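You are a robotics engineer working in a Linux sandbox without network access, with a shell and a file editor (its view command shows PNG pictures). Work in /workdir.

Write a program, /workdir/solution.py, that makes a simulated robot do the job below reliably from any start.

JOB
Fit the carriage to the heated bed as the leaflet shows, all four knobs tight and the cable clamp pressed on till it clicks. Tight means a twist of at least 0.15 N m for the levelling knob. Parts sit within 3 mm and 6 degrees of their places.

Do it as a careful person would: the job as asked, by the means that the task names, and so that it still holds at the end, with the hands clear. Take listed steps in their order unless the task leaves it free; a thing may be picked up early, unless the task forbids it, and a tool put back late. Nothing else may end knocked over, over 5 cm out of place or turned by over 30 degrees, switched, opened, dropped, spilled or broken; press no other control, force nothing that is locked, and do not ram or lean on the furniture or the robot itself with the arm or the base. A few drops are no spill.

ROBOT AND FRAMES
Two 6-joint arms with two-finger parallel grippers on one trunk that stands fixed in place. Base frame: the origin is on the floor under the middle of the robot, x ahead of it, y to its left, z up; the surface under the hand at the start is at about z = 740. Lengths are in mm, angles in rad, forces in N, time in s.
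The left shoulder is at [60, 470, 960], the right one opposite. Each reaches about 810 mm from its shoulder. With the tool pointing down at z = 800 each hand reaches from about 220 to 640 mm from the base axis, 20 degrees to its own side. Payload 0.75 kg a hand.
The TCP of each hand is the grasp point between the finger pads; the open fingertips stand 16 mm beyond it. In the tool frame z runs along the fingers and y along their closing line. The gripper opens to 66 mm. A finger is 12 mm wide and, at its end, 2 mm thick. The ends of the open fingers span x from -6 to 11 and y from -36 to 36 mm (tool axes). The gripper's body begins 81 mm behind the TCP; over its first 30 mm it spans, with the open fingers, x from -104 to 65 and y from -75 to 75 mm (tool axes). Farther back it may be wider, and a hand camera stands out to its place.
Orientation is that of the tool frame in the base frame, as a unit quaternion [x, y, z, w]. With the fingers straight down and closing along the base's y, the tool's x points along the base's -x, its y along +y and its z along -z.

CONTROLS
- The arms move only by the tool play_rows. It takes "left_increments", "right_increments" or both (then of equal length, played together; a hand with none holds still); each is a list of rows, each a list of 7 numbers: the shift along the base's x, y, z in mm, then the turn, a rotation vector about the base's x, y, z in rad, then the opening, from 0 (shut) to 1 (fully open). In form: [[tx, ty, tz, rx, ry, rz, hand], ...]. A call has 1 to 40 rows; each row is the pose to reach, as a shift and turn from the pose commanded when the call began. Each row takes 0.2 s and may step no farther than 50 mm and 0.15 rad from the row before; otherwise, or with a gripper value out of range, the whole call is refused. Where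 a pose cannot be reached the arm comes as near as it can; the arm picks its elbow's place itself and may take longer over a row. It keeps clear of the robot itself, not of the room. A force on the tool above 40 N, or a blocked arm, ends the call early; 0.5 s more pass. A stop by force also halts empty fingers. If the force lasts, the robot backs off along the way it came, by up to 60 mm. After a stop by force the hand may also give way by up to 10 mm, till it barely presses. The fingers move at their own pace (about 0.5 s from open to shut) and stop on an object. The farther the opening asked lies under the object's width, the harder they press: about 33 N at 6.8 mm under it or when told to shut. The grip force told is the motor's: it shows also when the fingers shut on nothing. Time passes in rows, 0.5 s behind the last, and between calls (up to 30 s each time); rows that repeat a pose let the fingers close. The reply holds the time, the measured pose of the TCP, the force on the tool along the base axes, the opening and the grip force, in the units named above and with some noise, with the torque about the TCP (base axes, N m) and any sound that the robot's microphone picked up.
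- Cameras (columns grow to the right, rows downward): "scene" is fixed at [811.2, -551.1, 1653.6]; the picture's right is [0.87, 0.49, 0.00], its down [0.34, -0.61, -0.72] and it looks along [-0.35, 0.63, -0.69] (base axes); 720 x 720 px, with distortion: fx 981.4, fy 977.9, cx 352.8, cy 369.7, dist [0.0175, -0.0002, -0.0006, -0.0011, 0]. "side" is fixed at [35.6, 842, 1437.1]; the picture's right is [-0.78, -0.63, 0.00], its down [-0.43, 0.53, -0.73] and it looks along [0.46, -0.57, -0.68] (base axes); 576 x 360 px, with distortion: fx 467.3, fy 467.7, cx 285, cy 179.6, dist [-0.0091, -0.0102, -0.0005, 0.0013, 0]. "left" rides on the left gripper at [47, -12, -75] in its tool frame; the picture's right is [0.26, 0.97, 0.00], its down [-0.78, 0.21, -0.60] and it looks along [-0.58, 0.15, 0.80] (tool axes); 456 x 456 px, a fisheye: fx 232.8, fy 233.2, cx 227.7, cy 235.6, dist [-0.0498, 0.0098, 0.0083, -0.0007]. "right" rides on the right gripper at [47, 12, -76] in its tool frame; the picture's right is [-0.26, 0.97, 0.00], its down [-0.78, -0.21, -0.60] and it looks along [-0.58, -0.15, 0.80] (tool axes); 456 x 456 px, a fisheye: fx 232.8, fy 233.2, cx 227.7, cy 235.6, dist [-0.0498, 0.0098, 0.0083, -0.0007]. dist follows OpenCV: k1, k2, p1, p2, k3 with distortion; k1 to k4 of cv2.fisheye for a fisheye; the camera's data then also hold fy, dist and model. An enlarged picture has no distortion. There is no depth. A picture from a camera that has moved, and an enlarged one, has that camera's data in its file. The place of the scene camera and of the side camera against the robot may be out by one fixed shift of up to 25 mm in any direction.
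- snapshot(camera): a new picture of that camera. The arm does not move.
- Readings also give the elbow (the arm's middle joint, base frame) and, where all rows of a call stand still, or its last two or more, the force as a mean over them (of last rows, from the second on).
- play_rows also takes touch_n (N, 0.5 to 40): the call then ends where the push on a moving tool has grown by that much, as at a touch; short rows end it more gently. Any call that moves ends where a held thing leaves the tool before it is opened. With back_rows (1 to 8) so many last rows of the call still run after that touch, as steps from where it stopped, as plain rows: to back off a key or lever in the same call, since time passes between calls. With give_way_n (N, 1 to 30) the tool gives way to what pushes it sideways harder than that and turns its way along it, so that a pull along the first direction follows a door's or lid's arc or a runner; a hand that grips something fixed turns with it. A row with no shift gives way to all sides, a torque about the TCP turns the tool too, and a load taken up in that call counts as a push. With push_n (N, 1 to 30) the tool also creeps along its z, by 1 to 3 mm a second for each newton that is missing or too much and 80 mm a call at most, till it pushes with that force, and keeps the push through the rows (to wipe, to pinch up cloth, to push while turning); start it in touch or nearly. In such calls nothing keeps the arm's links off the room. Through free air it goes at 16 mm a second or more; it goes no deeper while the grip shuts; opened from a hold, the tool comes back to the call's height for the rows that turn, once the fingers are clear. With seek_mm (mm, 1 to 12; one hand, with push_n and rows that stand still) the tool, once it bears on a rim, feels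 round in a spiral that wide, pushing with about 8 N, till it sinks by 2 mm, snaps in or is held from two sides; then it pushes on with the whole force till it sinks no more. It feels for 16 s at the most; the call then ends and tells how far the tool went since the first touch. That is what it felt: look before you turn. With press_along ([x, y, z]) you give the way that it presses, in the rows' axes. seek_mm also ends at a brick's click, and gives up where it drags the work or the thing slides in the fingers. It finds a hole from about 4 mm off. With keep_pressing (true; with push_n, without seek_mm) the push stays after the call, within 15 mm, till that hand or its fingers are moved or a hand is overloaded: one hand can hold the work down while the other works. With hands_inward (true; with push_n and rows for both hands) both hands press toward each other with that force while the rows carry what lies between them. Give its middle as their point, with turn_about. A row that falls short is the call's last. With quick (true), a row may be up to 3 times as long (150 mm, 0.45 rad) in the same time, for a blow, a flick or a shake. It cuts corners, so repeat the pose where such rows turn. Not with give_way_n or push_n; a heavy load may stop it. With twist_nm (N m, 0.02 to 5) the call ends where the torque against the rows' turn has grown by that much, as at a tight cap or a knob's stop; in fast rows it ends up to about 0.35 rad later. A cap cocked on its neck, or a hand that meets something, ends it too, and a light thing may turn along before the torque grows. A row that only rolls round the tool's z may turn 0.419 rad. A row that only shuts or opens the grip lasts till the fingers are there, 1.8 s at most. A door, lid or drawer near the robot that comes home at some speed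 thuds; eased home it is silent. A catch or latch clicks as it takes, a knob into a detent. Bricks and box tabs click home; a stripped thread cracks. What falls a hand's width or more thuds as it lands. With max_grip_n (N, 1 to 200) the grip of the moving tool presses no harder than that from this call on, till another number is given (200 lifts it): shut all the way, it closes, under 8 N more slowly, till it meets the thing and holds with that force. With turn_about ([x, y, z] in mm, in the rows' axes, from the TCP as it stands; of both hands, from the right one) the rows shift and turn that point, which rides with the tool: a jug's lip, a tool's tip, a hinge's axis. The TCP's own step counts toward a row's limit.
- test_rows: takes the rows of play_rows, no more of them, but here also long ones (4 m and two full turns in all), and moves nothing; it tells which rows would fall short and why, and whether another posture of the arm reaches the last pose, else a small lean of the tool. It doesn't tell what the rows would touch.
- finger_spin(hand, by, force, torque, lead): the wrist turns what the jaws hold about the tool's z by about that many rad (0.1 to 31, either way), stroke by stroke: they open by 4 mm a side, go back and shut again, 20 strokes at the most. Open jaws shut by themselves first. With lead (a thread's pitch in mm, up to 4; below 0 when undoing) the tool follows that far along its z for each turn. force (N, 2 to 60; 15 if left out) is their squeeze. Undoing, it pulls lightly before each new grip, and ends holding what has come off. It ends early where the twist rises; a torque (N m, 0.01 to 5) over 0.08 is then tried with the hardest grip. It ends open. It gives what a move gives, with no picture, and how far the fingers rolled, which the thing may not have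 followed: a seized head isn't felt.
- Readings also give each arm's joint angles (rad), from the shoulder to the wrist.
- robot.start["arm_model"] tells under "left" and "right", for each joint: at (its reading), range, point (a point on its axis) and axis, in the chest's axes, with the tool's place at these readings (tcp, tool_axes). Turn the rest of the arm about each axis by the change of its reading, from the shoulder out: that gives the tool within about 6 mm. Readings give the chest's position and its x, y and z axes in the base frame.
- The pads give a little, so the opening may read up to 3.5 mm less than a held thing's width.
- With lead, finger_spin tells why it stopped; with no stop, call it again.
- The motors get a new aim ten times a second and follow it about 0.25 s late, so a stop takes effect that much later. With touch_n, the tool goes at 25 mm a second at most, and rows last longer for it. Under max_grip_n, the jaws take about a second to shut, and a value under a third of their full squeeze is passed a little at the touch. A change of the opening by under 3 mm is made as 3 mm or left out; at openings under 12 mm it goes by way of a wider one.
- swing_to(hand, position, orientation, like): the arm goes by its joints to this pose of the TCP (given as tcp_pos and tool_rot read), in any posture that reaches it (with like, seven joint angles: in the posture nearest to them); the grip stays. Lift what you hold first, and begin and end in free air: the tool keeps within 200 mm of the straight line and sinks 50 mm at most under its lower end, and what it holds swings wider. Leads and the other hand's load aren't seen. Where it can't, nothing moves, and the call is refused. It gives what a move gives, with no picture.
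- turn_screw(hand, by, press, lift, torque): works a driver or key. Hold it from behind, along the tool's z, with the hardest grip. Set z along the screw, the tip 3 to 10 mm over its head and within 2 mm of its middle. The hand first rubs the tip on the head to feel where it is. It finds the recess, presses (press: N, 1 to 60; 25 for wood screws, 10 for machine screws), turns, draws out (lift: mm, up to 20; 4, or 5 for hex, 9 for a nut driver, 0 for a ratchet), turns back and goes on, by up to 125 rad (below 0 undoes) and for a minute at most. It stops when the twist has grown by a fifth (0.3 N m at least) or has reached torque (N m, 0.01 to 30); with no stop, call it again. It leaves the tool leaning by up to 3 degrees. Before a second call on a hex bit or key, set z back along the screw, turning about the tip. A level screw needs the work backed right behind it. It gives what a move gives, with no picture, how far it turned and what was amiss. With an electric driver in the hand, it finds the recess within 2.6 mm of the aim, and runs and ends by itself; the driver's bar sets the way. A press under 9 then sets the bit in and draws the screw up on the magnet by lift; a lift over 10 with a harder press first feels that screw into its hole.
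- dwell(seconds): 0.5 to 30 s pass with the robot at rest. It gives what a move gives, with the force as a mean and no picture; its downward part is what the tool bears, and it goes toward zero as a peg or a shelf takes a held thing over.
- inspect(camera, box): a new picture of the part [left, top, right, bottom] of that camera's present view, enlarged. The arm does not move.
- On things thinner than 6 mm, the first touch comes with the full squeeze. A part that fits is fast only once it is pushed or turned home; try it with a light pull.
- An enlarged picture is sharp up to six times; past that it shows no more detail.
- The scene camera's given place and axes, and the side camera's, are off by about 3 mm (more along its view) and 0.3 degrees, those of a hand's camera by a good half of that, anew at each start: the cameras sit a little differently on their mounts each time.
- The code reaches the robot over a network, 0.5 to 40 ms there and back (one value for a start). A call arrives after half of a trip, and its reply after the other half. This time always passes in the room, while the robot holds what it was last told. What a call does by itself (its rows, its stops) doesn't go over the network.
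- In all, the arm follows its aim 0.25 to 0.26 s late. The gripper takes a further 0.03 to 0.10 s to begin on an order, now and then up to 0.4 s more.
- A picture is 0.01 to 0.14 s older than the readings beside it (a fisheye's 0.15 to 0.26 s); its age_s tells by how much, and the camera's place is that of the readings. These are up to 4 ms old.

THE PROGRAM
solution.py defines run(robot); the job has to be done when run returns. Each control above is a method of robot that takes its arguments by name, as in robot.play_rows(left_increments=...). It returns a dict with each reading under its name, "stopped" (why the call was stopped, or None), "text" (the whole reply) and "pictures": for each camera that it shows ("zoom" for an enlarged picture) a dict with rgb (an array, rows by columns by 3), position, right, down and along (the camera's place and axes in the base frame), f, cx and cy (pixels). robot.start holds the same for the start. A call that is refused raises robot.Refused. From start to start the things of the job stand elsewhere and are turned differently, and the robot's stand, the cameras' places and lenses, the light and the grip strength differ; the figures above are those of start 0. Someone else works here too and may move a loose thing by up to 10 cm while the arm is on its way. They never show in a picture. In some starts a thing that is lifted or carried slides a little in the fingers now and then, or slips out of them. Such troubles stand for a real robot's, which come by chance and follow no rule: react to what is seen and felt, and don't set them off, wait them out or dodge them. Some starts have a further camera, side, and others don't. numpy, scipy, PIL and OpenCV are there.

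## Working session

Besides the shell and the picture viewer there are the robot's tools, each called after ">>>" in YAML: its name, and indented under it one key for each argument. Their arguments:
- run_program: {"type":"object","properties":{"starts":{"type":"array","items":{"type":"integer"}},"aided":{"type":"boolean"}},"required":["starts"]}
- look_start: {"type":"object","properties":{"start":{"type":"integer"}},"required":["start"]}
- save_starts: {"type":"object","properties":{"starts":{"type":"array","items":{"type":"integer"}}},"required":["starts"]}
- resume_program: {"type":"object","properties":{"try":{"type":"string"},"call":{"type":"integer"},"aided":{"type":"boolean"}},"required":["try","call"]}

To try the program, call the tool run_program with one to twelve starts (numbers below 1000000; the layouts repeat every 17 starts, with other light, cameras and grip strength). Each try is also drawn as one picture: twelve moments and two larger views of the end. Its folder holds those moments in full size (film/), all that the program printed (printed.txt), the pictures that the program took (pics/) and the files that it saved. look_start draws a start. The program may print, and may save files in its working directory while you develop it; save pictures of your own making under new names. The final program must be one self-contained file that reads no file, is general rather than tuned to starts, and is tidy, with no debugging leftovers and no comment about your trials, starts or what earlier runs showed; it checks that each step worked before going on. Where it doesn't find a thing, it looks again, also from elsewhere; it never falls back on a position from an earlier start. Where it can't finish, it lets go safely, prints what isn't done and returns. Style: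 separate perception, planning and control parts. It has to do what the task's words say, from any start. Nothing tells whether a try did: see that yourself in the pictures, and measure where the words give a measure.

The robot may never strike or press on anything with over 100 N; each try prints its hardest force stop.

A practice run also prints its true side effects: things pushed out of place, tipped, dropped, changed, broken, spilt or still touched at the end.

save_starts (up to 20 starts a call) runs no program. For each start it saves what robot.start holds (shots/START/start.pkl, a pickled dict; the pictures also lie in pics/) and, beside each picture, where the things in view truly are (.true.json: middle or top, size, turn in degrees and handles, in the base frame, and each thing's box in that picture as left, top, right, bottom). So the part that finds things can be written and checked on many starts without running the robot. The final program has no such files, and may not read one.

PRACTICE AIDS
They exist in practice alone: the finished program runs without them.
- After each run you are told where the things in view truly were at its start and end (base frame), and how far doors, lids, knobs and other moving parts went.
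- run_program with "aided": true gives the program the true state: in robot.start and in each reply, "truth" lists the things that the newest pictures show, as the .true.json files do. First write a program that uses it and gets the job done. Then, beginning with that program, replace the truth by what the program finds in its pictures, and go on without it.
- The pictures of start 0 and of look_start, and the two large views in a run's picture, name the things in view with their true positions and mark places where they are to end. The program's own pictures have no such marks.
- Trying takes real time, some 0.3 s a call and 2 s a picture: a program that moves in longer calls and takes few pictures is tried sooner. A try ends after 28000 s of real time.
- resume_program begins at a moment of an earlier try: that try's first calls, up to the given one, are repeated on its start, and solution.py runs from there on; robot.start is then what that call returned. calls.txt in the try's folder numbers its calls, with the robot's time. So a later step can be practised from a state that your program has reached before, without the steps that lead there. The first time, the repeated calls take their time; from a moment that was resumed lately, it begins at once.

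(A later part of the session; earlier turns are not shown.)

```bash
cd /workdir && cat src/20_vision.py && cat dev/load.py dev/hooks_vis.py
```

```text
# =============================================================================
# Perception: pictures
# =============================================================================

def shadow(hull):
    """Planes of the cone that a convex body hides from an eye at the origin."""
    planes = ConvexHull(np.vstack([hull, np.zeros(3)])).equations
    return planes[np.abs(planes[:, 3]) < 1e-6, :3]


def unhidden(points, shadows):
    free = np.ones(len(points), bool)
    for planes in shadows:
        if len(planes):
            free &= (points @ planes.T).max(1) > 0
    return free


def camera_pose(picture):
    axes = np.array([picture["right"], picture["down"], picture["along"]], float).T
    return pose(picture["position"], Rotation.from_matrix(axes).as_matrix())


class View:
    """A picture, its lens, the camera's pose, and the bodies (camera frame) that block its sight."""

    def __init__(self, picture, where, blockers=()):
        self.pose = where
        self.rgb = cv2.GaussianBlur(np.asarray(picture["rgb"], np.float32), (0, 0), 0.6)
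        self.size = np.array(self.rgb.shape[1::-1])
        self.focal = np.array([picture["f"], picture.get("fy", picture["f"])], float)
        self.centre = np.array([picture["cx"], picture["cy"]], float) - 0.5
        self.fisheye = picture.get("model") == "fisheye"
        self.dist = np.array(picture.get("dist", np.zeros(5)), float)
        self.shadows = [shadow(hull) for hull in blockers]

    def _fisheye_gain(self, angle):
        return np.polyval(np.r_[self.dist[3::-1], 1.0], angle ** 2)

    def pixels(self, points):
        """Pixels of points given in the camera frame."""
        across, depth = points[..., :2], points[..., 2:]
        if self.fisheye:
            radius = length(across)[..., None] + 1e-9
            angle = np.arctan2(radius, depth)
            flat = across / radius * angle * self._fisheye_gain(angle)
        else:
            flat = across / np.maximum(depth, 1e-3)
            square = (flat ** 2).sum(-1, keepdims=True)
            skew = self.dist[3:1:-1]
            flat = flat * (1 + square * (self.dist[0] + square * self.dist[1])
                           + 2 * (flat @ skew)[..., None]) + square * skew
        return flat * self.focal + self.centre

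    def project(self, points):
        return self.pixels(apply(inverse(self.pose), points))

    def rays(self, pixels):
        """Unit directions of pixels, in the camera frame."""
        flat = (np.asarray(pixels, float) - self.centre) / self.focal
        if self.fisheye:
            angle = radius = length(flat)[..., None] + 1e-9
            for _ in range(6):
                angle = radius / self._fisheye_gain(angle)
            return np.concatenate([flat / radius * np.sin(angle), np.cos(angle)], -1)
        rays = np.concatenate([flat, np.ones_like(flat[..., :1])], -1)
        for _ in range(3):
            rays[..., :2] -= (self.pixels(rays) - pixels) / self.focal
        return rays / length(rays)[..., None]

    def on_level(self, pixels, z):
        rays = self.rays(pixels) @ self.pose[:3, :3].T
        return self.pose[:3, 3] + rays * (z - self.pose[2, 3]) / np.minimum(rays[..., 2:], -1e-3)

    def shows(self, points):
        """Which points of the camera frame lie in the picture and are not blocked."""
        pixels = self.pixels(points)
        inside = (points[:, 2] > 5) & (pixels > 3).all(1) & (pixels < self.size - 4).all(1)
        inside &= points[:, 2] > 0.5 * length(points)
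        return inside & unhidden(points, self.shadows)

    def sees(self, points):
        return self.shows(apply(inverse(self.pose), np.atleast_2d(points)))

    def colours(self, pixels):
        pixels = np.asarray(pixels, np.float32)
        return cv2.remap(self.rgb, pixels[..., 0], pixels[..., 1], cv2.INTER_LINEAR, borderMode=cv2.BORDER_REPLICATE)

    def from_above(self, middle, half, cell):
        """The level through `middle` as a map (columns along x, rows along y), and what of it is in sight."""
        axis = np.arange(-half, half + cell / 2, cell)
        x, y = np.meshgrid(axis, axis)
        points = np.dstack([x, y, np.zeros_like(x)]) + middle
        return self.colours(self.project(points)), self.sees(points.reshape(-1, 3)).reshape(x.shape)


# =============================================================================
# Perception: the parts' edges, and poses fitted to them
# =============================================================================

# An edge's look: the mix of red, green and blue that rises across it, by how
# much at least, how sharply it is placed (mm), and how far (mm) it can be
# sought before the next one like it would be met.
Look = namedtuple("Look", "red green blue contrast blur reach", defaults=(99.0,))
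BED_RIM = Look(0, 0.3, 0.7, 10, 0.12)
BED_FOOT = Look(0, 0.3, 0.7, 10, 0.6)
LABEL = Look(0.5, 0.5, 0, 25, 0.08)
TRACE = Look(0.33, 0.33, 0.33, 2.5, 0.1, 2.0)
WARM = Look(0.7, 0, -0.7, 14, 0.08)
LIT_TOP = Look(0.5, 0.5, 0, 6, 0.1)
BORE = Look(0.5, 0.5, 0, 10, 0.1, 2.5)
BLUE = Look(-0.5, -0.5, 1, 7, 0.15)
BLUE_TOP = Look(0, 0.5, 0.5, 6, 0.3)
METAL = Look(1, 0, -0.2, 12, 0.1)

POINT, TANGENT, SIDE, MIX = slice(0, 3), slice(3, 6), slice(6, 9), slice(9, 12)
CONTRAST, BLUR, REACH = 12, 13, 14


def line(start, end, side, look, step=2.0):
    """Samples of a straight edge; the look's mix is higher towards `side`."""
    start, end = np.array(start, float), np.array(end, float)
    span = length(end - start)
    count = max(1, int(span / step))
    points = start + (end - start) * (np.arange(count)[:, None] + 0.5) / count
    return np.hstack([points, np.tile(np.r_[(end - start) / span, side, look], (count, 1))])


def arc(middle, radius, outward, look, count, towards=0.0, half=np.pi):
    """Samples of a level arc; `radius` may be a function of the angle."""
    def at(angles):
        size = radius(angles) if callable(radius) else np.full(len(angles), radius)
        return np.c_[size * np.cos(angles), size * np.sin(angles), 0 * angles] + middle

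    angles = towards + half * ((np.arange(count) + 0.5) * 2 / count - 1)
    tangents = at(angles + 1e-3) - at(angles - 1e-3)
    tangents /= length(tangents)[:, None]
    return np.hstack([at(angles), tangents, outward * np.cross(tangents, UP), np.tile(look, (count, 1))])


def without_hidden(edges, eye, bodies):
    return edges[unhidden(edges[:, POINT] - eye, [shadow(body - eye) for body in bodies])]


def drum_edges(eye, radius, low, high, count):
    """A warm-coloured upright drum, as seen from `eye`."""
    bearing = np.arctan2(eye[1], eye[0])
    size = radius(np.linspace(0, 1, 30)).max() if callable(radius) else radius
    front = np.arccos(min(1.0, size / max(length(eye[:2]), 1e-6)))
    edges = [arc(high * UP, radius, -1, WARM, count, bearing + np.pi, np.pi - front)]
    if front > 0.3:
        edges.append(arc(high * UP, radius, -1, LIT_TOP, count // 2, bearing, front))
        edges.append(arc(low * UP, radius, -1, WARM, count // 2, bearing, front))
        for angle in () if callable(radius) else (bearing - front, bearing + front):
            out = about_z(angle)[:, 0]
            edges.append(line(size * out + low * UP, size * out + high * UP, -out, WARM, 1.5))
    return edges


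def spacer_edges(eye):
    bore = arc(SPACER_HEIGHT * UP, 2.8, 1, BORE, 16)
    return np.vstack(drum_edges(eye, SPACER_RADIUS, 0, SPACER_HEIGHT, 32) + [bore])


def knob_rim(angles):
    return KNOB_RADIUS - 0.7 + 0.7 * np.cos(12 * angles)


def knob_edges(eye):
    bore = arc(KNOB_HEIGHT * UP, 2.7, 1, BORE, 20)
    return np.vstack(drum_edges(eye, knob_rim, KNOB_HUB, KNOB_HEIGHT, 96) + [bore])


def block_edges(eye, size, low, outline, top_look, inset):
    """An upright block whose upper edges are rounded so that they seem `inset` further in."""
    edges = []
    for axis in (0, 1):
        for sign in (1, -1):
            out, along = sign * np.eye(3)[axis], np.eye(3)[1 - axis]
            face, half = out * size[axis] / 2, along * (size[1 - axis] / 2 - 1.5)
            shown = eye @ out > size[axis] / 2
            top = face + size[2] * UP - inset * (out + UP)
            edges.append(line(top - half, top + half, -out, top_look if shown else outline, 1.2))
            if not shown:
                continue
            if low is not None:
                edges.append(line(face - half + low * UP, face + half + low * UP, UP, outline, 1.2))
            for end in (along, -along):
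                if eye @ end < size[1 - axis] / 2:
                    corner = face + end * size[1 - axis] / 2
                    edges.append(line(corner + (size[2] - 13) * UP, corner + (size[2] - 2) * UP, -end, outline, 1.2))
    return np.vstack(edges)


def clamp_edges(eye):
    edges = block_edges(eye, CLAMP_SIZE, 0.0, BLUE, BLUE_TOP, 0.3)
    tunnel = (np.abs(edges[:, 0]) < 7) & (edges[:, 2] < 0.5)
    return edges[~tunnel]


def carriage_blocks(margin=1.0):
    sizes = [(BEARING_SIZE, xy) for xy in BEARINGS] + [(HANDLE_SIZE, (0, 0))]
    return [box_corners([*(xy - size[:2] / 2 - margin), PLATE], [*(xy + size[:2] / 2 + margin), size[2] + margin])
            for size, xy in sizes]


def carriage_edges(eye):
    edges = []
    for quarter in range(4):
        turn = about_z(quarter * np.pi / 2)
        along, across = turn @ [0.7071, 0.7071, 0], turn @ [-0.7071, 0.7071, 0]
        hole = turn @ STUDS[0] + PLATE * UP
        edges.append(line(turn @ [44, -27, PLATE], turn @ [44, 27, PLATE], -turn[:, 0], METAL))
        edges += [line(hole + 11 * side - 48 * along, hole + 11 * side, -side, METAL) for side in (across, -across)]
        edges.append(arc(hole, 11.0, -1, METAL, 16, (quarter + 0.5) * np.pi / 2, np.pi / 2))
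        edges.append(arc(hole, 3.0, 1, METAL._replace(reach=3.0), 12))
    plate = without_hidden(np.vstack(edges), eye, carriage_blocks())
    handle = block_edges(eye, HANDLE_SIZE, None, WARM._replace(blur=0.3), LIT_TOP._replace(blur=0.4), 0.2)
    return np.vstack([plate, without_hidden(handle, eye, carriage_blocks()[:3])])


def printed_edges():
    """The label and the heater track on the bed."""
    edges = []
    for sign in (1, -1):
        x, y = 36.2 * sign, 9.1 * sign - 72.7
        edges.append(line([x, -80, BED_TOP], [x, -65.4, BED_TOP], [-sign, 0, 0], LABEL, 1.5))
        edges.append(line([-34, y, BED_TOP], [34, y, BED_TOP], [0, -sign, 0], LABEL))
    for row in range(22):
        bend = (-1) ** row
        y = 57.39 - 5.513 * row - 0.08 * bend
        edges += [line([-72, y + 1.41 * sign, BED_TOP], [72, y + 1.41 * sign, BED_TOP], [0, -sign, 0], TRACE, 9)
                  for sign in (1, -1)]
        if row < 21:
            edges.append(line([79.1 * bend, y, BED_TOP], [79.1 * bend, y - 5.5, BED_TOP], [-bend, 0, 0], TRACE, 2.5))
            edges.append(line([76.3 * bend, y - 1.5, BED_TOP], [76.3 * bend, y - 4, BED_TOP], [bend, 0, 0], TRACE))
    return np.vstack(edges)


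PRINTED_EDGES = printed_edges()


def bed_edges(eye):
    edges = [PRINTED_EDGES]
    for quarter in range(4):
        turn = about_z(quarter * np.pi / 2)
        z, look = (0.0, BED_FOOT) if eye @ turn[:, 0] > BED_HALF else (BED_TOP, BED_RIM)
        edges.append(line(turn @ [BED_HALF, -87, z], turn @ [BED_HALF, 87, z], turn[:, 0], look, 2.5))
    return np.vstack(edges)


Match = namedtuple("Match", "view points pixels normals sigmas scales found firm")
Fit = namedtuple("Fit", "pose share count spread")


def match_edges(view, edges, placed, reach):
    """Seek each edge sample across its own direction, up to `reach` mm from where `placed` puts it."""
    edges = edges[view.shows(apply(placed, edges[:, POINT])) & (edges[:, REACH] >= reach)]
    if not len(edges):
        return None
    points = apply(placed, edges[:, POINT])
    pixels = view.pixels(points)
    tangents = view.pixels(points + 0.1 * edges[:, TANGENT] @ placed[:3, :3].T) - pixels
    tangents /= length(tangents)[:, None] + 1e-12
    normals = tangents[:, ::-1] * [-1, 1]
    scales = 10 * ((view.pixels(points + 0.1 * edges[:, SIDE] @ placed[:3, :3].T) - pixels) * normals).sum(1)
    normals, scales = normals * np.sign(scales)[:, None], np.abs(scales)

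    limits = np.clip(reach * scales, 1.5, 60)[:, None]
    steps = int(np.ceil(2 * limits.max())) + 4
    offsets = 0.5 * np.arange(-steps, steps + 1)
    scan = pixels[:, None] + offsets[:, None] * normals[:, None]
    colours = sum(view.colours(scan + aside * tangents[:, None]) for aside in (-1.2, 0, 1.2)) / 3
    profile = (colours * edges[:, None, MIX]).sum(-1)
    rise = profile[:, 4:] - profile[:, :-4]
    before, here, after, offsets = rise[:, :-2], rise[:, 1:-1], rise[:, 2:], offsets[3:-3]
    peaks = (here > before) & (here >= after) & (np.abs(offsets) <= limits) & (here > edges[:, CONTRAST, None])
    best = np.where(peaks, here * (1 - 0.5 * np.abs(offsets) / limits), 0).argmax(1)
    pick = np.arange(len(best)), best
    fine = 0.25 * (before[pick] - after[pick]) / np.minimum(before[pick] - 2 * here[pick] + after[pick], -1e-6)
    pixels = pixels + (offsets[best] + np.clip(fine, -0.5, 0.5))[:, None] * normals
    keep = scales * np.minimum(edges[:, REACH], 10) > 1.8
    sigmas = np.hypot(0.15, edges[:, BLUR] * scales)
    return Match(view, edges[keep, POINT], pixels[keep], normals[keep], sigmas[keep], scales[keep],
                 peaks[pick][keep], edges[keep, REACH] > TRACE.reach)


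def edge_errors(match, placed):
    """Errors of matched edges, and their slopes by shift and turn of the part, in units of their sigma."""
    arms = match.points @ placed[:3, :3].T
    points = arms + placed[:3, 3]
    pixels = match.view.pixels(points)
    slopes = np.stack([((match.view.pixels(points + 0.01 * axis) - pixels) * match.normals).sum(1) * 100
                       for axis in np.eye(3)], 1)
    errors = ((match.pixels - pixels) * match.normals).sum(1)
    return errors / match.sigmas, np.c_[slopes, np.cross(arms, slopes)] / match.sigmas[:, None]


def fit_pose(views, model, guess, reaches, shift=5.0, lean=0.01, spin=0.1, start=None):
    """Fit an edge model to views from one camera pose.

    `shift`, `lean` and `spin` say how far the part may be from `guess`. The fit
    tells the share of the unmistakable edges that agree, the number of all that
    agree, and the covariance of the pose (camera axes).
    """
    camera = views[0].pose
    expected = inverse(camera) @ guess
    placed = expected if start is None else inverse(camera) @ start
    prior = np.zeros((6, 6))
    prior[:3, :3] = np.eye(3) / shift ** 2
    prior[3:, 3:] = expected[:3, :3] @ np.diag(np.array([lean, lean, spin]) ** -2.0) @ expected[:3, :3].T
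    for reach in reaches:
        edges = model(inverse(placed)[:3, 3])
        matches = [m for m in (match_edges(view, edges, placed, reach) for view in views) if m is not None]
        if sum(m.found.sum() for m in matches) < 8:
            return Fit(guess, 0.0, 0.0, np.linalg.inv(prior))
        found = np.concatenate([m.found for m in matches])
        widths = reach * np.concatenate([m.scales / m.sigmas for m in matches])
        for step in range(1, 6):
            errors, slopes = map(np.concatenate, zip(*(edge_errors(m, placed) for m in matches)))
            weights = found / (1 + (errors / np.maximum(2.5, widths * 0.6 ** step)) ** 2) ** 2
            # Neighbouring samples err alike, so each counts for a quarter.
            information = slopes.T @ (slopes * weights[:, None]) / 4 + prior
            pull = slopes.T @ (weights * errors) / 4 + prior @ difference(expected, placed)
            placed = moved(placed, np.linalg.solve(information, pull))
    firm = np.concatenate([m.firm for m in matches])
    agree = found & (np.abs(errors) < 3.5)
    return Fit(camera @ placed, (agree & firm).sum() / max(firm.sum(), 12), agree.sum(), np.linalg.inv(information))


import glob,pickle,sys,os
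sys.path.insert(0,'/workdir/dev')
for f in sorted(glob.glob('/workdir/src/*.py'))+['/workdir/dev/hooks_vis.py']: exec(compile(open(f).read(),f,'exec'))
from plot import *
np.set_printoptions(precision=2,suppress=True,linewidth=200)
def overlay(view, model, P, s=1.3, reach=0.8):
    placed=inverse(view.pose)@P
    im=cv2.resize(np.clip(255*(view.rgb[...,::-1]/255)**.8,0,255).astype(np.uint8),None,fx=s,fy=s,interpolation=cv2.INTER_CUBIC)
    m=match_edges(view,model(inverse(placed)[:3,3]),placed,reach)
    if m is not None:
        e,_=edge_errors(m,placed)
        for u,ok in zip(view.pixels(apply(placed,m.points)),m.found&(abs(e)<3.5)): cv2.circle(im,tuple(map(int,((u+.5)*s-.5)*16)),16,(0,255,0) if ok else (255,0,255),-1,cv2.LINE_AA,4)
    return im
```

```bash
cd /workdir && cat dev/base.py && cat dev/fit.py && cat dev/t7.py && cat m.py dev/plot.py
```

```text
import numpy as np, time, pickle, cv2
from scipy.spatial.transform import Rotation as Rot
np.set_printoptions(precision=2,suppress=True,linewidth=200)
DOWN=np.diag([-1.,1,-1])
def rv2m(v): return cv2.Rodrigues(np.asarray(v,float))[0]
def m2rv(R): return Rot.from_matrix(R).as_rotvec()
def rz(a): return rv2m([0,0,a])
J=[0,1,3,4,5,6]
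class Kin:
    def __init__(s,m,chest=(0,0,960.)):
        s.q0=np.array(m['at'])[J]; s.pt=np.array(m['point'])[J]+chest; s.ax=np.array(m['axis'])[J]; s.ax/=np.linalg.norm(s.ax,axis=1)[:,None]
        s.p0=np.array(m['tcp'])+chest; s.R0=Rot.from_matrix(np.array(m['tool_axes']).T).as_matrix(); s.lim=np.array(m['range'])[J]
    def fk(s,q,jac=False):
        R=np.eye(3); t=np.zeros(3); A=[];P=[]
        for i in range(6):
            A.append(R@s.ax[i]); P.append(R@s.pt[i]+t)
            Ri=rv2m(s.ax[i]*(q[i]-s.q0[i])); t=t+R@(s.pt[i]-Ri@s.pt[i]); R=R@Ri
        p=R@s.p0+t; R=R@s.R0
        if jac:
            A=np.array(A);P=np.array(P); return p,R,np.vstack([np.cross(A,p-P).T,A.T]),A,P
        return p,R
    def ik(s,p,R,q):
        q=np.array(q,float)
        for i in range(40):
            p1,R1,Jm,_,_=s.fk(q,True); e=np.r_[p-p1,m2rv(R@R1.T)*200]; Jm[3:]*=200
            d=np.linalg.solve(Jm.T@Jm+1e-1*np.eye(6),Jm.T@e); q+=d*min(1,0.3/(np.abs(d).max()+1e-12))
            if np.abs(e).max()<1e-3: break
        return q
class Rec:
    def __init__(s,robot):
        s.robot=robot; s.start=robot.start; s.Refused=robot.Refused; s.log=[('start',{},robot.start)]
    def __getattr__(s,n):
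        def f(**k):
            r=getattr(s.robot,n)(**k); s.log.append((n,k,r)); return r
        return f
    def save(s): pickle.dump(s.log,open('log.pkl','wb'))
class A:
    def __init__(s,robot,h):
        s.robot=robot;s.h=h;s.r=robot.start;s.k=Kin(robot.start['arm_model'][h]);s.cp,s.cR=s.pose();s.op=1.
    def pose(s): return np.array(s.r[s.h+'_tcp_pos']),Rot.from_quat(s.r[s.h+'_tool_rot']).as_matrix()
    def q(s):
        q=np.array(s.r[s.h+'_joint angles'])[J]
        p,R=s.pose(); p1,R1,Jm,_,_=s.k.fk(q,True)
        M=np.vstack([Jm[:3]/.05,Jm[3:]/6e-4,np.eye(6)/3e-4]); b=np.r_[(p-p1)/.05,m2rv(R@R1.T)/6e-4,np.zeros(6)]
        return q+np.linalg.lstsq(M,b,rcond=None)[0]
    def path(s,poses,op=None,**kw):
        if op is not None: s.op=op
        rows=[list(map(float,np.r_[p-s.cp,m2rv(R@s.cR.T),s.op])) for p,R in poses]
        s.r=s.robot.play_rows(**{s.h+'_increments':rows},**kw); s.cp,s.cR=poses[-1]; return s.r
    def cmd(s,p,R,op=None,step=40,hold=0,**kw):
        d=np.array(p)-s.cp; rv=m2rv(R@s.cR.T)
        n=int(max(1,np.ceil(np.linalg.norm(d)/step),np.ceil(np.linalg.norm(rv)/0.13)))
        P=[(s.cp+d*k/n,rv2m(rv*k/n)@s.cR) for k in range(1,n+1)]
        return s.path(P+[P[-1]]*hold,op,**kw)
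class Cam:
    def __init__(s,p):
        s.rgb=p.get('rgb'); s.pos=np.array(p['position'],float); s.R=Rot.from_matrix(np.array([p['right'],p['down'],p['along']]).T).as_matrix()
        s.f=np.array([p['f'],p.get('fy',p['f'])]); s.c=np.array([p['cx'],p['cy']])-.5; s.model=p.get('model','pin'); s.k=np.array(p.get('dist',[0]*5),float)
    def pix(s,X):
        X=np.asarray(X,float); x=X[...,:2]
        if s.model=='fisheye':
            r=np.linalg.norm(x,axis=-1,keepdims=True)+1e-12; t=np.arctan2(r,X[...,2:]); t2=t*t; k=s.k
            u=x/r*t*(1+t2*(k[0]+t2*(k[1]+t2*(k[2]+t2*k[3]))))
        else:
            u=x/X[...,2:]; r2=(u*u).sum(-1,keepdims=True); k=s.k; a,b=u[...,:1],u[...,1:]
            u=u*(1+r2*(k[0]+r2*k[1]))+np.concatenate([2*k[2]*a*b+k[3]*(r2+2*a*a),k[2]*(r2+2*b*b)+2*k[3]*a*b],-1)
        return u*s.f+s.c
    def proj(s,P): return s.pix((np.asarray(P,float)-s.pos)@s.R)
    def ray(s,uv):
        u=(np.asarray(uv,float)-s.c)/s.f
        if s.model=='fisheye':
            d=np.linalg.norm(u,axis=-1,keepdims=True)+1e-12; t=d.copy(); k=s.k
            for i in range(8): t2=t*t; t=d/(1+t2*(k[0]+t2*(k[1]+t2*(k[2]+t2*k[3]))))
            v=np.concatenate([u/d*np.sin(t),np.cos(t)],-1)
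        else:
            v=np.concatenate([u,np.ones_like(u[...,:1])],-1)
            for i in range(4): v[...,:2]-=(s.pix(v)-uv)/s.f
            v/=np.linalg.norm(v,axis=-1,keepdims=True)
        return v@s.R.T
    def hit(s,uv,z):
        d=s.ray(uv); return s.pos+d*((z-s.pos[2])/d[...,2:])
def _go(s,p,R,op=None,hold=1,step=40):
    q0=s.k.ik(s.cp,s.cR,s.q()); az=np.arctan2(p[1]-s.k.pt[0][1],p[0]-60)*s.k.ax[0][2]
    best=None
    for roll in (-2,0,2):
        q=s.k.ik(np.array(p,float),R,[az,.3,1.5,0,1.2,roll]); q[5]=(q[5]+np.pi)%(2*np.pi)-np.pi
        if np.linalg.norm(s.k.fk(q)[0]-p)<.1 and (q>s.k.lim[:,0]+.1).all() and (q<s.k.lim[:,1]-.1).all() and abs(q[3])<1.5: best=q;break
    if best is None: print('no ik',p); return None
    p0=s.cp; n=int(max(1,np.ceil(np.linalg.norm(p-p0)/step),np.ceil(np.abs(q-q0).sum()/.14)))
    P=[(p0+(p-p0)*k/n,s.k.fk(q0+(q-q0)*k/n)[1]) for k in range(1,n+1)]; P+=[P[-1]]*hold
    for i in range(0,len(P),20): r=s.path(P[i:i+20],op)
    if 'reach' in r['text']: print(r['text'][:300])
    return r
A.go=_go
from base import *
class Edges:
    """points, tangent, side (towards brighter in channel), channel, group"""
    def __init__(s): s.P=[];s.T=[];s.N=[];s.W=[];s.G=[]
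    def line(s,a,b,n,w,g,step=3.):
        a=np.array(a,float);b=np.array(b,float);L=np.linalg.norm(b-a);k=max(1,int(L/step))
        for t in (np.arange(k)+.5)/k: s.P.append(a+(b-a)*t);s.T.append((b-a)/L);s.N.append(np.array(n,float));s.W.append(w);s.G.append(g)
    def circle(s,c,r,sign,w,g,n=24,a0=0,a1=2*np.pi):
        for a in a0+(a1-a0)*(np.arange(n)+.5)/n:
            u=np.array([np.cos(a),np.sin(a),0]); s.P.append(np.array(c)+r*u);s.T.append([-u[1],u[0],0]);s.N.append(sign*u);s.W.append(w);s.G.append(g)
    def done(s):
        for k in 'PTNW': setattr(s,k,np.array(getattr(s,k),float))
        s.G=np.array(s.G); return s
def measure(cam,img,E,R,t,sel,rng,thr):
    P=E.P[sel]@R.T+t; u=cam.pix(P); tan=cam.pix(P+.1*E.T[sel]@R.T)-u; tan/=np.linalg.norm(tan,axis=1)[:,None]+1e-12
    n=np.c_[-tan[:,1],tan[:,0]]; sd=((cam.pix(P+.1*E.N[sel]@R.T)-u)*n).sum(1)*10; n*=np.sign(sd)[:,None]; sc=np.abs(sd)
    rp=np.clip(rng[sel]*sc,1.5,60); K=int(np.ceil(rp.max()*2))+4; off=np.arange(-K,K+1)*.5
    prof=0
    for a in (-1,0,1):
        m=(u[:,None]+off[None,:,None]*n[:,None]+a*tan[:,None]).astype(np.float32)
        prof=prof+(cv2.remap(img,m[...,0],m[...,1],cv2.INTER_LINEAR,borderValue=(np.nan,)*3)*E.W[sel][:,None]).sum(-1)/3
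    g=np.nan_to_num(prof[:,4:]-prof[:,:-4]); off=off[2:-2]
    peak=(g[:,1:-1]>=g[:,2:])&(g[:,1:-1]>g[:,:-2])&(np.abs(off[1:-1])<=rp[:,None])
    score=np.where(peak,g[:,1:-1]*(1-.5*np.abs(off[1:-1])/rp[:,None]),0); k=score.argmax(1)+1; i=np.arange(len(k))
    a,b,c=g[i,k-1],g[i,k],g[i,k+1]; d=off[k]+.5*np.clip(.5*(a-c)/(a-2*b+c-1e-9),-1,1)
    ok=(score.max(1)>0)&(b>thr[sel])&(P[:,2]>0)&(u>3).all(1)&(u<np.array(img.shape[1::-1])-4).all(1)
    return u+d[:,None]*n,n,ok,sc
def refine(cam,E,R,t,stages,thr,mask=None):
    img=cv2.GaussianBlur(cam.rgb.astype(np.float32),(0,0),.6)
    for sel,rng in stages:
        sel=np.where(sel)[0]
        v,n,ok,sc=measure(cam,img,E,R,t,sel,rng,thr)
        if mask is not None:
            vi=np.clip(v.round().astype(int),0,mask.shape[0]-1); ok&=~mask[vi[:,1],vi[:,0]]
        v,n,sc,sel=v[ok],n[ok],sc[ok],sel[ok]
        for it in range(6):
            Q=E.P[sel]@R.T; P=Q+t; u=cam.pix(P); r=((v-u)*n).sum(1)
            D=np.stack([((cam.pix(P+.01*e)-u)*n).sum(1)*100 for e in np.eye(3)],1); Jm=np.c_[D,np.cross(Q,D)]
            s=max(.15,1.5*np.median(np.abs(r))); w=1/(1+(r/s)**2)**(1 if it<3 else 2)
            H=Jm.T@(Jm*w[:,None])+np.diag([1e-3]*3+[10]*3); d=np.linalg.solve(H,Jm.T@(w*r)); t=t+d[:3]; R=rv2m(d[3:])@R
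    return R,t,dict(r=r,w=w,sel=sel,v=v,sc=sc,s=s,cov=np.linalg.inv(H)*s*s)
GRAY=(1/3,1/3,1/3); YEL=(.5,.5,0); BLU=(0,.3,.7)
def bed_edges(g):
    E=Edges(); z=3
    for s,nm in ((1,'p'),(-1,'m')):
        E.line([90*s,-87,z],[90*s,87,z],[s,0,0],BLU,'ex'+nm); E.line([-87,90*s,z],[87,90*s,z],[0,s,0],BLU,'ey'+nm)
        E.line([g['lx'+nm],g['lym']+2,z],[g['lx'+nm],g['lyp']-2,z],[-s,0,0],YEL,'lx'+nm,1.5); E.line([-34,g['ly'+nm],z],[34,g['ly'+nm],z],[0,-s,0],YEL,'ly'+nm,2)
    for k in range(22):
        y=g['y0']-k*g['dy']
        for s in (1,-1): E.line([-72,y+s*g['w']/2,z],[72,y+s*g['w']/2,z],[0,-s,0],GRAY,'t%02d%s'%(k,'+' if s>0 else '-'),8)
        if k<21:
            x=g['txp'] if k%2==0 else g['txm']; o=np.sign(x)
            E.line([x+o*g['w']/2,y,z],[x+o*g['w']/2,y-g['dy'],z],[-o,0,0],GRAY,'to%d'%o,2)
            E.line([x-o*g['w']/2,y-g['w']/2,z],[x-o*g['w']/2,y-g['dy']+g['w']/2,z],[o,0,0],GRAY,'ti%d'%o,2)
    return E.done()
def show(cam,E,R,t,info,s=2):
    im=cv2.resize(cam.rgb[...,::-1],None,fx=s,fy=s,interpolation=cv2.INTER_CUBIC)
    for u,w in zip(cam.pix(E.P[info['sel']]@R.T+t),info['w']): cv2.circle(im,tuple(np.int32(((u+.5)*s-.5)*16)),16,(0,255,0) if w>.2 else (0,0,255),-1,cv2.LINE_AA,4)
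    return im
def coarse(cam,B,RB):
    """template match in a top view"""
    s=.5; n=150; ax=(np.arange(2*n*s)-n*s+.5)/s
    X,Y=np.meshgrid(ax,ax); u=cam.proj(np.stack([X,Y,0*X+3],-1)@RB.T+B).astype(np.float32)
    im=cv2.remap(cam.rgb,u[...,0],u[...,1],cv2.INTER_LINEAR).astype(np.float32)+5
    F=np.dstack([(im[...,2]-im[...,0])/im.sum(-1)])
    best=(-9,)
    ax=(np.arange(220*s)-110*s+.5)/s; X0,Y0=np.meshgrid(ax,ax)
    for a in np.radians(np.arange(-8,9,2)):
      for k in (.92,1,1.08):
        X=(np.cos(a)*X0+np.sin(a)*Y0)/k;Y=(-np.sin(a)*X0+np.cos(a)*Y0)/k
        Tm=np.where((abs(X)<90)&(abs(Y)<90),0,.2); Tm[(abs(X)<36)&(abs(Y+72)<9)]=-.5
        m=cv2.matchTemplate(F,Tm.astype(np.float32),cv2.TM_CCOEFF_NORMED); j=np.unravel_index(m.argmax(),m.shape)
        if m.max()>best[0]: best=(m.max(),a,k,(np.array(j[::-1])-(np.array(m.shape)-1)/2)/s)
    _,a,k,d=best
    return cam.R.T@RB@rz(a),cam.R.T@(B+RB@np.r_[d,0]-cam.pos)/k
def fit_bed(cam,E,R,t,mask=None,wide=True):
    tr=np.char.startswith(E.G,'t'); thr=np.where(tr,3.,12.); one=np.ones(len(tr))
    st=([(~tr,one*r) for r in (10,8,5,3)] if wide else [])+[(~tr,one*2)]+[(one>0,one*r) for r in (1.8,1.3,1)]
    return refine(cam,E,R,t,st,thr,mask)
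G0=dict(lxp=36,lxm=-36,lyp=-63.4,lym=-81.5,y0=57.5,dy=5.52,w=2.7,txp=77.5,txm=-77.5)
def truth_bed(L):
    t=[t for t in L[0][2]['truth'] if t['name']=='heated bed'][0]; RB=rz(np.radians(t['yaw'])); B=np.array(t['centre'])+RB@[0,-13,0]; B[2]=740; return B,RB
from fit2 import *
from scipy.optimize import least_squares
for st in (1,7,10):
    K,B,RB,D=pickle.load(open(f'd{st}.pkl','rb')); k=K['left']; D=D['left']
    idx=[i for i,d in enumerate(D) if d[5]>300 or i==0]
    Rm=Rot.from_matrix([d[7] for d in D]).mean().as_matrix(); pm=np.mean([d[8] for d in D],0)
    def res(x,ids,pri=True):
        out=[]
        for i in ids:
            q,_,_,R,t=D[i][:5]
            p,Rt,Jm,Ax,Pt=k.fk(q,True); com=p+Rt@[-15,0,-110]; tq=np.cross(com-Pt,[0,0,-1.]); tq=(tq*Ax).sum(1)/200
            p,Rt=k.fk(q+x[:6]+tq*x[15:21]); Rb=rz(x[8])@RB; Bb=B+[x[6],x[7],0]
            Rc=Rb@R.T; pc=Bb-Rc@t; R1=Rc@(rv2m(x[12:15])@Rm).T; p1=pc-R1@(pm+x[9:12])
            out.append(np.r_[(p1-p),np.degrees(m2rv(R1@Rt.T))*3])
        return np.r_[np.ravel(out),x[:6]/.05,x[6:8]/1,x[8]/.01,x[9:12]/1.5,x[12:15]/.003,x[15:21]/FL] if pri else np.array(out)/[1,1,1,3,3,3]
    vert=[i for i in idx if not 7<=i<=10]
    for FL in (1e-6,.03):
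        s=least_squares(res,np.zeros(21),args=(vert,),loss='soft_l1',x_scale=np.r_[[.01]*6,1,1,.01,1,1,1,[.01]*9])
        r=res(s.x,vert,False); print(st,FL,'off',s.x[:6]*1e3,'mount',s.x[9:12],np.degrees(s.x[12:15]),'flex',s.x[15:]*1e3,'\n   rms',np.sqrt((r**2).mean(0)),'max',np.abs(r).max(0))
    print(res(s.x,[7,8,9,10],False))
    if st==1: print(r)
import sys
from PIL import Image
out=sys.argv[1]; cols=int(sys.argv[2]); s=int(sys.argv[3]); fs=sys.argv[4:]
rows=(len(fs)+cols-1)//cols
W=Image.new('RGB',(cols*s,rows*s))
for k,f in enumerate(fs):
    im=Image.open(f).convert('RGB'); r=s/max(im.size); im=im.resize((int(im.size[0]*r),int(im.size[1]*r)),Image.LANCZOS)
    W.paste(im,((k%cols)*s,(k//cols)*s))
W.save(out)
import numpy as np, cv2
COL=[(200,0,0),(0,140,0),(0,0,220),(0,160,200),(160,0,160),(90,90,90),(200,140,0)]
def plot(series,w=500,h=330,title='',lines=True):
    im=np.full((h,w,3),255,np.uint8)
    X=np.concatenate([np.asarray(s[0],float) for s in series]);Y=np.concatenate([np.asarray(s[1],float) for s in series])
    x0,x1,y0,y1=np.nanmin(X),np.nanmax(X)+1e-9,np.nanmin(Y),np.nanmax(Y)+1e-9
    f=lambda x,y:(int(45+(x-x0)/(x1-x0)*(w-55)),int(h-22-(y-y0)/(y1-y0)*(h-45)))
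    for t in np.linspace(0,1,5):
        x=x0+t*(x1-x0);y=y0+t*(y1-y0)
        cv2.line(im,f(x,y0),f(x,y1),(225,)*3);cv2.line(im,f(x0,y),f(x1,y),(225,)*3)
        cv2.putText(im,'%.3g'%x,(f(x,y0)[0]-15,h-6),0,.4,(0,0,0));cv2.putText(im,'%.3g'%y,(1,f(x0,y)[1]+4),0,.4,(0,0,0))
    for k,(x,y) in enumerate(series):
        P=[f(a,b) for a,b in zip(x,y) if np.isfinite(b)]
        for i,p in enumerate(P):
            cv2.circle(im,p,2,COL[k%7],-1)
            if i and lines: cv2.line(im,P[i-1],p,COL[k%7])
    cv2.putText(im,title,(50,14),0,.5,(0,0,0)); return im
def grid(ims,cols,out):
    h=max(i.shape[0] for i in ims);w=max(i.shape[1] for i in ims)
    G=np.full((h*((len(ims)+cols-1)//cols),w*cols,3),255,np.uint8)
    for k,i in enumerate(ims): G[k//cols*h:k//cols*h+i.shape[0],k%cols*w:k%cols*w+i.shape[1]]=i
    cv2.imwrite(out,G)
```

View /workdir/start0/pics/000_scene.png

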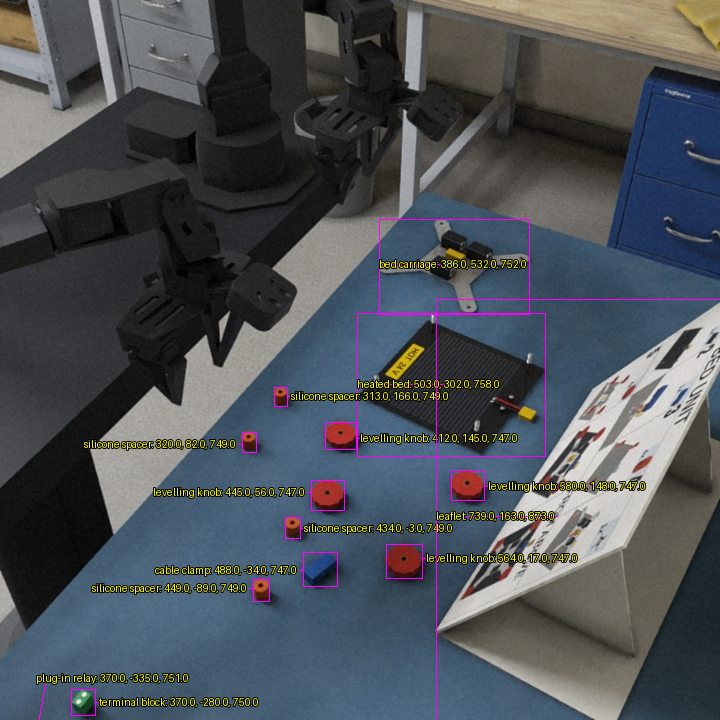

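```bash
cd /workdir && python3 m.py v/a.png 3 456 start0/pics/000_left.png start0/pics/000_right.png start0/pics/000_side.png && ls shots/3 shots/3/pics runs/005_start4/pics runs/007_start1 && python3 -c "
import json,glob
f=sorted(glob.glob('shots/0/pics/*scene*.true.json'))[0]
for t in json.load(open(f)) if isinstance(json.load(open(f)),list) else json.load(open(f)).items(): print(t)
" && cat dev/e3.py dev/e4.py dev/t8.py dev/t9.py; nproc; free -g
```

```text
runs/005_start4/pics:
000_left.json
000_left.png
000_right.json
000_right.png
000_scene.json
000_scene.png
000_side.json
000_side.png
003_zoom.json
003_zoom.png
004_zoom.json
004_zoom.png
005_zoom.json
005_zoom.png
006_zoom.json
006_zoom.png
007_zoom.json
007_zoom.png
008_zoom.json
008_zoom.png
009_zoom.json
009_zoom.png
010_zoom.json
010_zoom.png

runs/007_start1:
calls.txt
film
film.png
log.pkl
pics
printed.txt
solution.py

shots/3:
pics
start.pkl

shots/3/pics:
000_left.json
000_left.png
000_left.true.json
000_right.json
000_right.png
000_right.true.json
000_scene.json
000_scene.png
000_scene.true.json
000_side.json
000_side.png
000_side.true.json
('time_s', 0.0)
('things', [{'name': 'heated bed', 'centre': [503.0, 302.0, 758.0], 'size': [180.0, 206.0, 36.0], 'yaw': -94.0, 'tilt': 0, 'foot_top_z': [740.0, 776.0], 'box': [357, 313, 545, 456]}, {'name': 'bed carriage', 'centre': [386.0, 532.0, 752.0], 'size': [166.0, 166.0, 25.0], 'yaw': -99.0, 'tilt': 0, 'foot_top_z': [740.0, 765.0], 'box': [379, 219, 529, 314]}, {'name': 'silicone spacer', 'centre': [313.0, 166.0, 749.0], 'size': [16.0, 16.0, 18.0], 'yaw': -112.0, 'tilt': 0, 'foot_top_z': [740.0, 758.0], 'box': [274, 387, 287, 406]}, {'name': 'silicone spacer', 'centre': [434.0, -3.0, 749.0], 'size': [16.0, 16.0, 18.0], 'yaw': -124.0, 'tilt': 0, 'foot_top_z':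 [740.0, 758.0], 'box': [285, 517, 300, 538]}, {'name': 'silicone spacer', 'centre': [320.0, 82.0, 749.0], 'size': [16.0, 16.0, 18.0], 'yaw': -88.0, 'tilt': 0, 'foot_top_z': [740.0, 758.0], 'box': [242, 432, 256, 452]}, {'name': 'silicone spacer', 'centre': [449.0, -89.0, 749.0], 'size': [16.0, 16.0, 18.0], 'yaw': -85.0, 'tilt': 0, 'foot_top_z': [740.0, 758.0], 'box': [253, 579, 269, 601]}, {'name': 'cable clamp', 'centre': [488.0, -34.0, 747.0], 'size': [36.0, 16.0, 14.0], 'yaw': -107.0, 'tilt': 0, 'foot_top_z': [740.0, 754.0], 'box': [303, 552, 337, 586]}, {'name': 'levelling knob', 'centre': [412.0, 145.0, 747.0], 'size': [37.0, 37.0, 14.0], 'yaw': -99.0, 'tilt': 0, 'foot_top_z': [740.0, 754.0], 'box': [325, 422, 356, 449]}, {'name': 'levelling knob', 'centre': [445.0, 56.0, 747.0], 'size': [37.0, 37.0, 14.0], 'yaw': -111.0, 'tilt': 0, 'foot_top_z': [740.0, 754.0], 'box': [311, 480, 344, 510]}, {'name': 'levelling knob', 'centre': [580.0, 148.0, 747.0], 'size': [37.0, 37.0, 14.0], 'yaw': -74.0, 'tilt': 0, 'foot_top_z': [740.0, 754.0], 'box': [451, 470, 484, 500]}, {'name': 'levelling knob', 'centre': [564.0, 17.0, 747.0], 'size': [37.0, 37.0, 14.0], 'yaw': -63.0, 'tilt': 0, 'foot_top_z': [740.0, 754.0], 'box': [386, 544, 422, 578]}, {'name': 'terminal block', 'centre': [370.0, -280.0, 750.0], 'size': [16.0, 12.0, 21.0], 'yaw': -90.0, 'tilt': 0, 'foot_top_z': [740.0, 761.0], 'box': [71, 689, 95, 715]}, {'name': 'plug-in relay', 'centre': [370.0, -335.0, 751.0], 'size': [19.0, 15.0, 23.0], 'yaw': -90.0, 'tilt': 0, 'foot_top_z': [740.0, 763.0], 'box': [36, 734, 54, 741]}, {'name': 'plug-in relay', 'centre': [370.0, -390.0, 751.0], 'size': [19.0, 15.0, 23.0], 'yaw': -90.0, 'tilt': 0, 'foot_top_z': [740.0, 763.0]}, {'name': 'main board', 'centre': [490.0, -370.0, 752.0], 'size':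 [58.0, 92.0, 24.0], 'yaw': -90.0, 'tilt': 0, 'foot_top_z': [740.0, 764.0]}, {'name': 'leaflet', 'centre': [739.0, 163.0, 873.0], 'size': [420.0, 193.0, 265.0], 'yaw': -93.0, 'tilt': 0, 'foot_top_z': [740.0, 1005.0], 'box': [436, 299, 725, 730]}])
def run(robot0):
    robot=Rec(robot0); a=A(robot,'left'); b=A(robot,'right')
    T={t['name']:t for t in robot.start['truth']}
    t=T['heated bed']; RB=rz(np.radians(t['yaw'])); B=np.array(t['centre'])+RB@[0,-13,0]; B[2]=740
    def snap(h='left'): robot.snapshot(camera=h)
    b.go(np.array([300,-250,1000.]),DOWN)
    a.go(B+[30,0,200],DOWN,1); snap()
    for yaw in (.8,1.6,2.4,-.8,-1.6,-2.2):
        if a.go(B+[0,0,150],rz(yaw)@DOWN): snap()
    for ax,an in (([0,1,0],-.5),([0,1,0],.3),([1,0,0],.4),([1,0,0],-.4)):
        if a.go(B+[0,0,150],rv2m(np.array(ax)*an)@DOWN): snap()
    for sx,sy in ((1,1),(-1,1),(-1,-1),(1,-1)):
        P=B+RB@[72*sx,72*sy,0]
        yaw=np.arctan2(*(P-B)[1::-1]); R=rz(np.clip(yaw,-1.9,2.2))@DOWN
        for d in ([0,0,120],[0,0,70],[0,0,120]):
            if a.go(P+d,R,.6): snap()
    for P,yaw in (([350,130,900],-1.3),([420,100,860],-1.5),([480,100,830],-1.2),([330,50,860],-1.9),([400,500,900],1.5),([450,540,830],1.5),([300,300,1000],0),([300,300,850],2.5),([400,80,1000],-1)):
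        if a.go(np.array(P,float),rz(yaw)@DOWN,1): snap()
    if a.go(np.array([560,60,830.]),rz(-.7)@rv2m([0,-.5,0])@DOWN): snap()
    a.go(np.array([400,300,1000.]),DOWN); a.go(np.array([300,550,1000.]),DOWN)
    for P,yaw,tilt in (([380,0,960],0,0),([380,0,960],-1.2,0),([340,0,860],-1.4,0),([450,-50,860],-1.2,0),([450,50,900],.9,.5),([520,-20,850],.7,.5),([420,130,950],1.,.7),([300,-50,900],.5,0)):
        if b.go(np.array(P,float),rz(yaw)@rv2m([0,-tilt,0])@DOWN,1): snap('right')
    robot.save()
def run(robot0):
    robot=Rec(robot0); a=A(robot,'left'); rng=np.random.default_rng(1); out={}
    for P in ([350,210,830],[560,210,830],[500,360,830]):
      a.go(np.array(P,float)+[0,0,30],DOWN,.3)
      for mode in ('I.5','I1','dith','joint'):
        for rep in range(2):
            p=P+rng.uniform(-5,5,3); a.cmd(a.cp+[0,0,20],a.cR); a.cmd(a.cp+p-a.pose()[0],a.cR); E=[]; last=np.zeros(6)
            for it in range(22):
                if it>=12: p=p-[0,0,1]
                e=p-a.pose()[0]; er=m2rv(DOWN@a.pose()[1].T)
                if mode=='I.5': a.cmd(a.cp+.5*e,rv2m(.3*er)@a.cR)
                if mode=='I1': a.cmd(a.cp+e,rv2m(.3*er)@a.cR)
                if mode=='dith':
                    c=a.cp+.7*e; R=rv2m(.3*er)@a.cR; u=np.array([p[0]-60,p[1]-470,0]); u/=np.linalg.norm(u); v=np.cross([0,0,1],u)
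                    a.path([(c+(u*.7+v)*s,R) for s in (2.5,-2.1,1.7,-1.3,.9,0)])
                if mode=='joint':
                    q=a.q(); Jm=a.k.fk(q,True)[2]; dq=np.linalg.solve(Jm,np.r_[e,.3*er]); s=np.sign(dq)*(np.abs(dq)*np.linalg.norm(Jm[:3],axis=0)>.2)
                    extra=np.where(s*last<0,s*np.array([5,10,7,6,6,0])*1e-3,0); last=np.where(s!=0,s,last)
                    d=Jm@(.7*dq+extra); a.cmd(a.cp+d[:3],rv2m(d[3:])@a.cR)
                E.append(a.pose()[0]-p)
            out.setdefault(mode,[]).append(E)
    pickle.dump(out,open('out.pkl','wb'))
from base import *; from plot import *
S=[[] for j in range(6)]
for st in (1,7,10):
    L=pickle.load(open(f'../runs/007_start{st}/log.pkl','rb')); rows=[]
    for h in ('left','right'):
      a=A(type('x',(),{'start':L[0][2]}),h); q0=a.q()
      for n,k,r in L[1:]:
        if n!='play_rows' or h+'_increments' not in k: continue
        R_=k[h+'_increments']; a.r=r; q=a.q()
        qs=[a.k.ik(a.cp+x[:3],rv2m(x[3:6])@a.cR,q) for x in R_[-4:]]
        a.cp=a.cp+R_[-1][:3]; a.cR=rv2m(R_[-1][3:6])@a.cR
        if len(R_)<3 or R_[-1]!=R_[-2]: continue
        p,Rt,Jm,Ax,Pt=a.k.fk(q,True); com=p+Rt@[-15,0,-110]; tq=(np.cross(com-Pt,[0,0,-1.])*Ax).sum(1)
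        rows.append((qs[-1]-q,qs[-1]-qs[0],tq))
    for j in range(6):
        lag=np.array([x[0][j] for x in rows])*1e3; d=np.array([x[1][j] for x in rows]); tq=np.array([x[2][j] for x in rows])
        S[j]+=[(tq[d>.02],lag[d>.02]),(tq[d<-.02],lag[d<-.02])]
grid([plot(S[j],600,400,'j%d'%j,False) for j in range(6)],3,'../v/a.png')
from load import *
ims=[]
for st in (4,14):
    L=pickle.load(open(f'/workdir/runs/005_start{st}/log.pkl','rb')); T={t['name']:t for t in L[0][2]['truth']}
    Z=[r['pictures']['zoom'] for n,k,r in L if n=='inspect']; V=[View(z,camera_pose(z)) for z in Z]
    tp=lambda n:standing(T[n]['centre'],np.radians(T[n]['yaw']))
    f=fit_pose([V[0]],bed_edges,tp('heated bed')@pose([0,-13,0]),[10,6,4,3,2,1,1],shift=10); 
    fix=f.pose@inverse(tp('heated bed')@pose([0,-13,0])); print('bed',f.share,f.count,f.pose[:3,3])
    for v,n,m in ((V[3],'bed carriage',carriage_edges),(V[5],'cable clamp',clamp_edges),(V[6],'levelling knob',knob_edges),(V[7],'silicone spacer',spacer_edges)):
        g=fix@tp(n); f=fit_pose([v],m,g,[6,4,3,2,1,.6],shift=2,lean=.003,spin=.03); print(n,f.share,f.count,difference(f.pose,g))
        ims.append(overlay(v,m,f.pose,.62))
grid(ims,4,'/workdir/v/a.png')
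2
               total        used        free      shared  buff/cache   available
Mem:               3           0           3           0           0           3
Swap:              0           0           0
```

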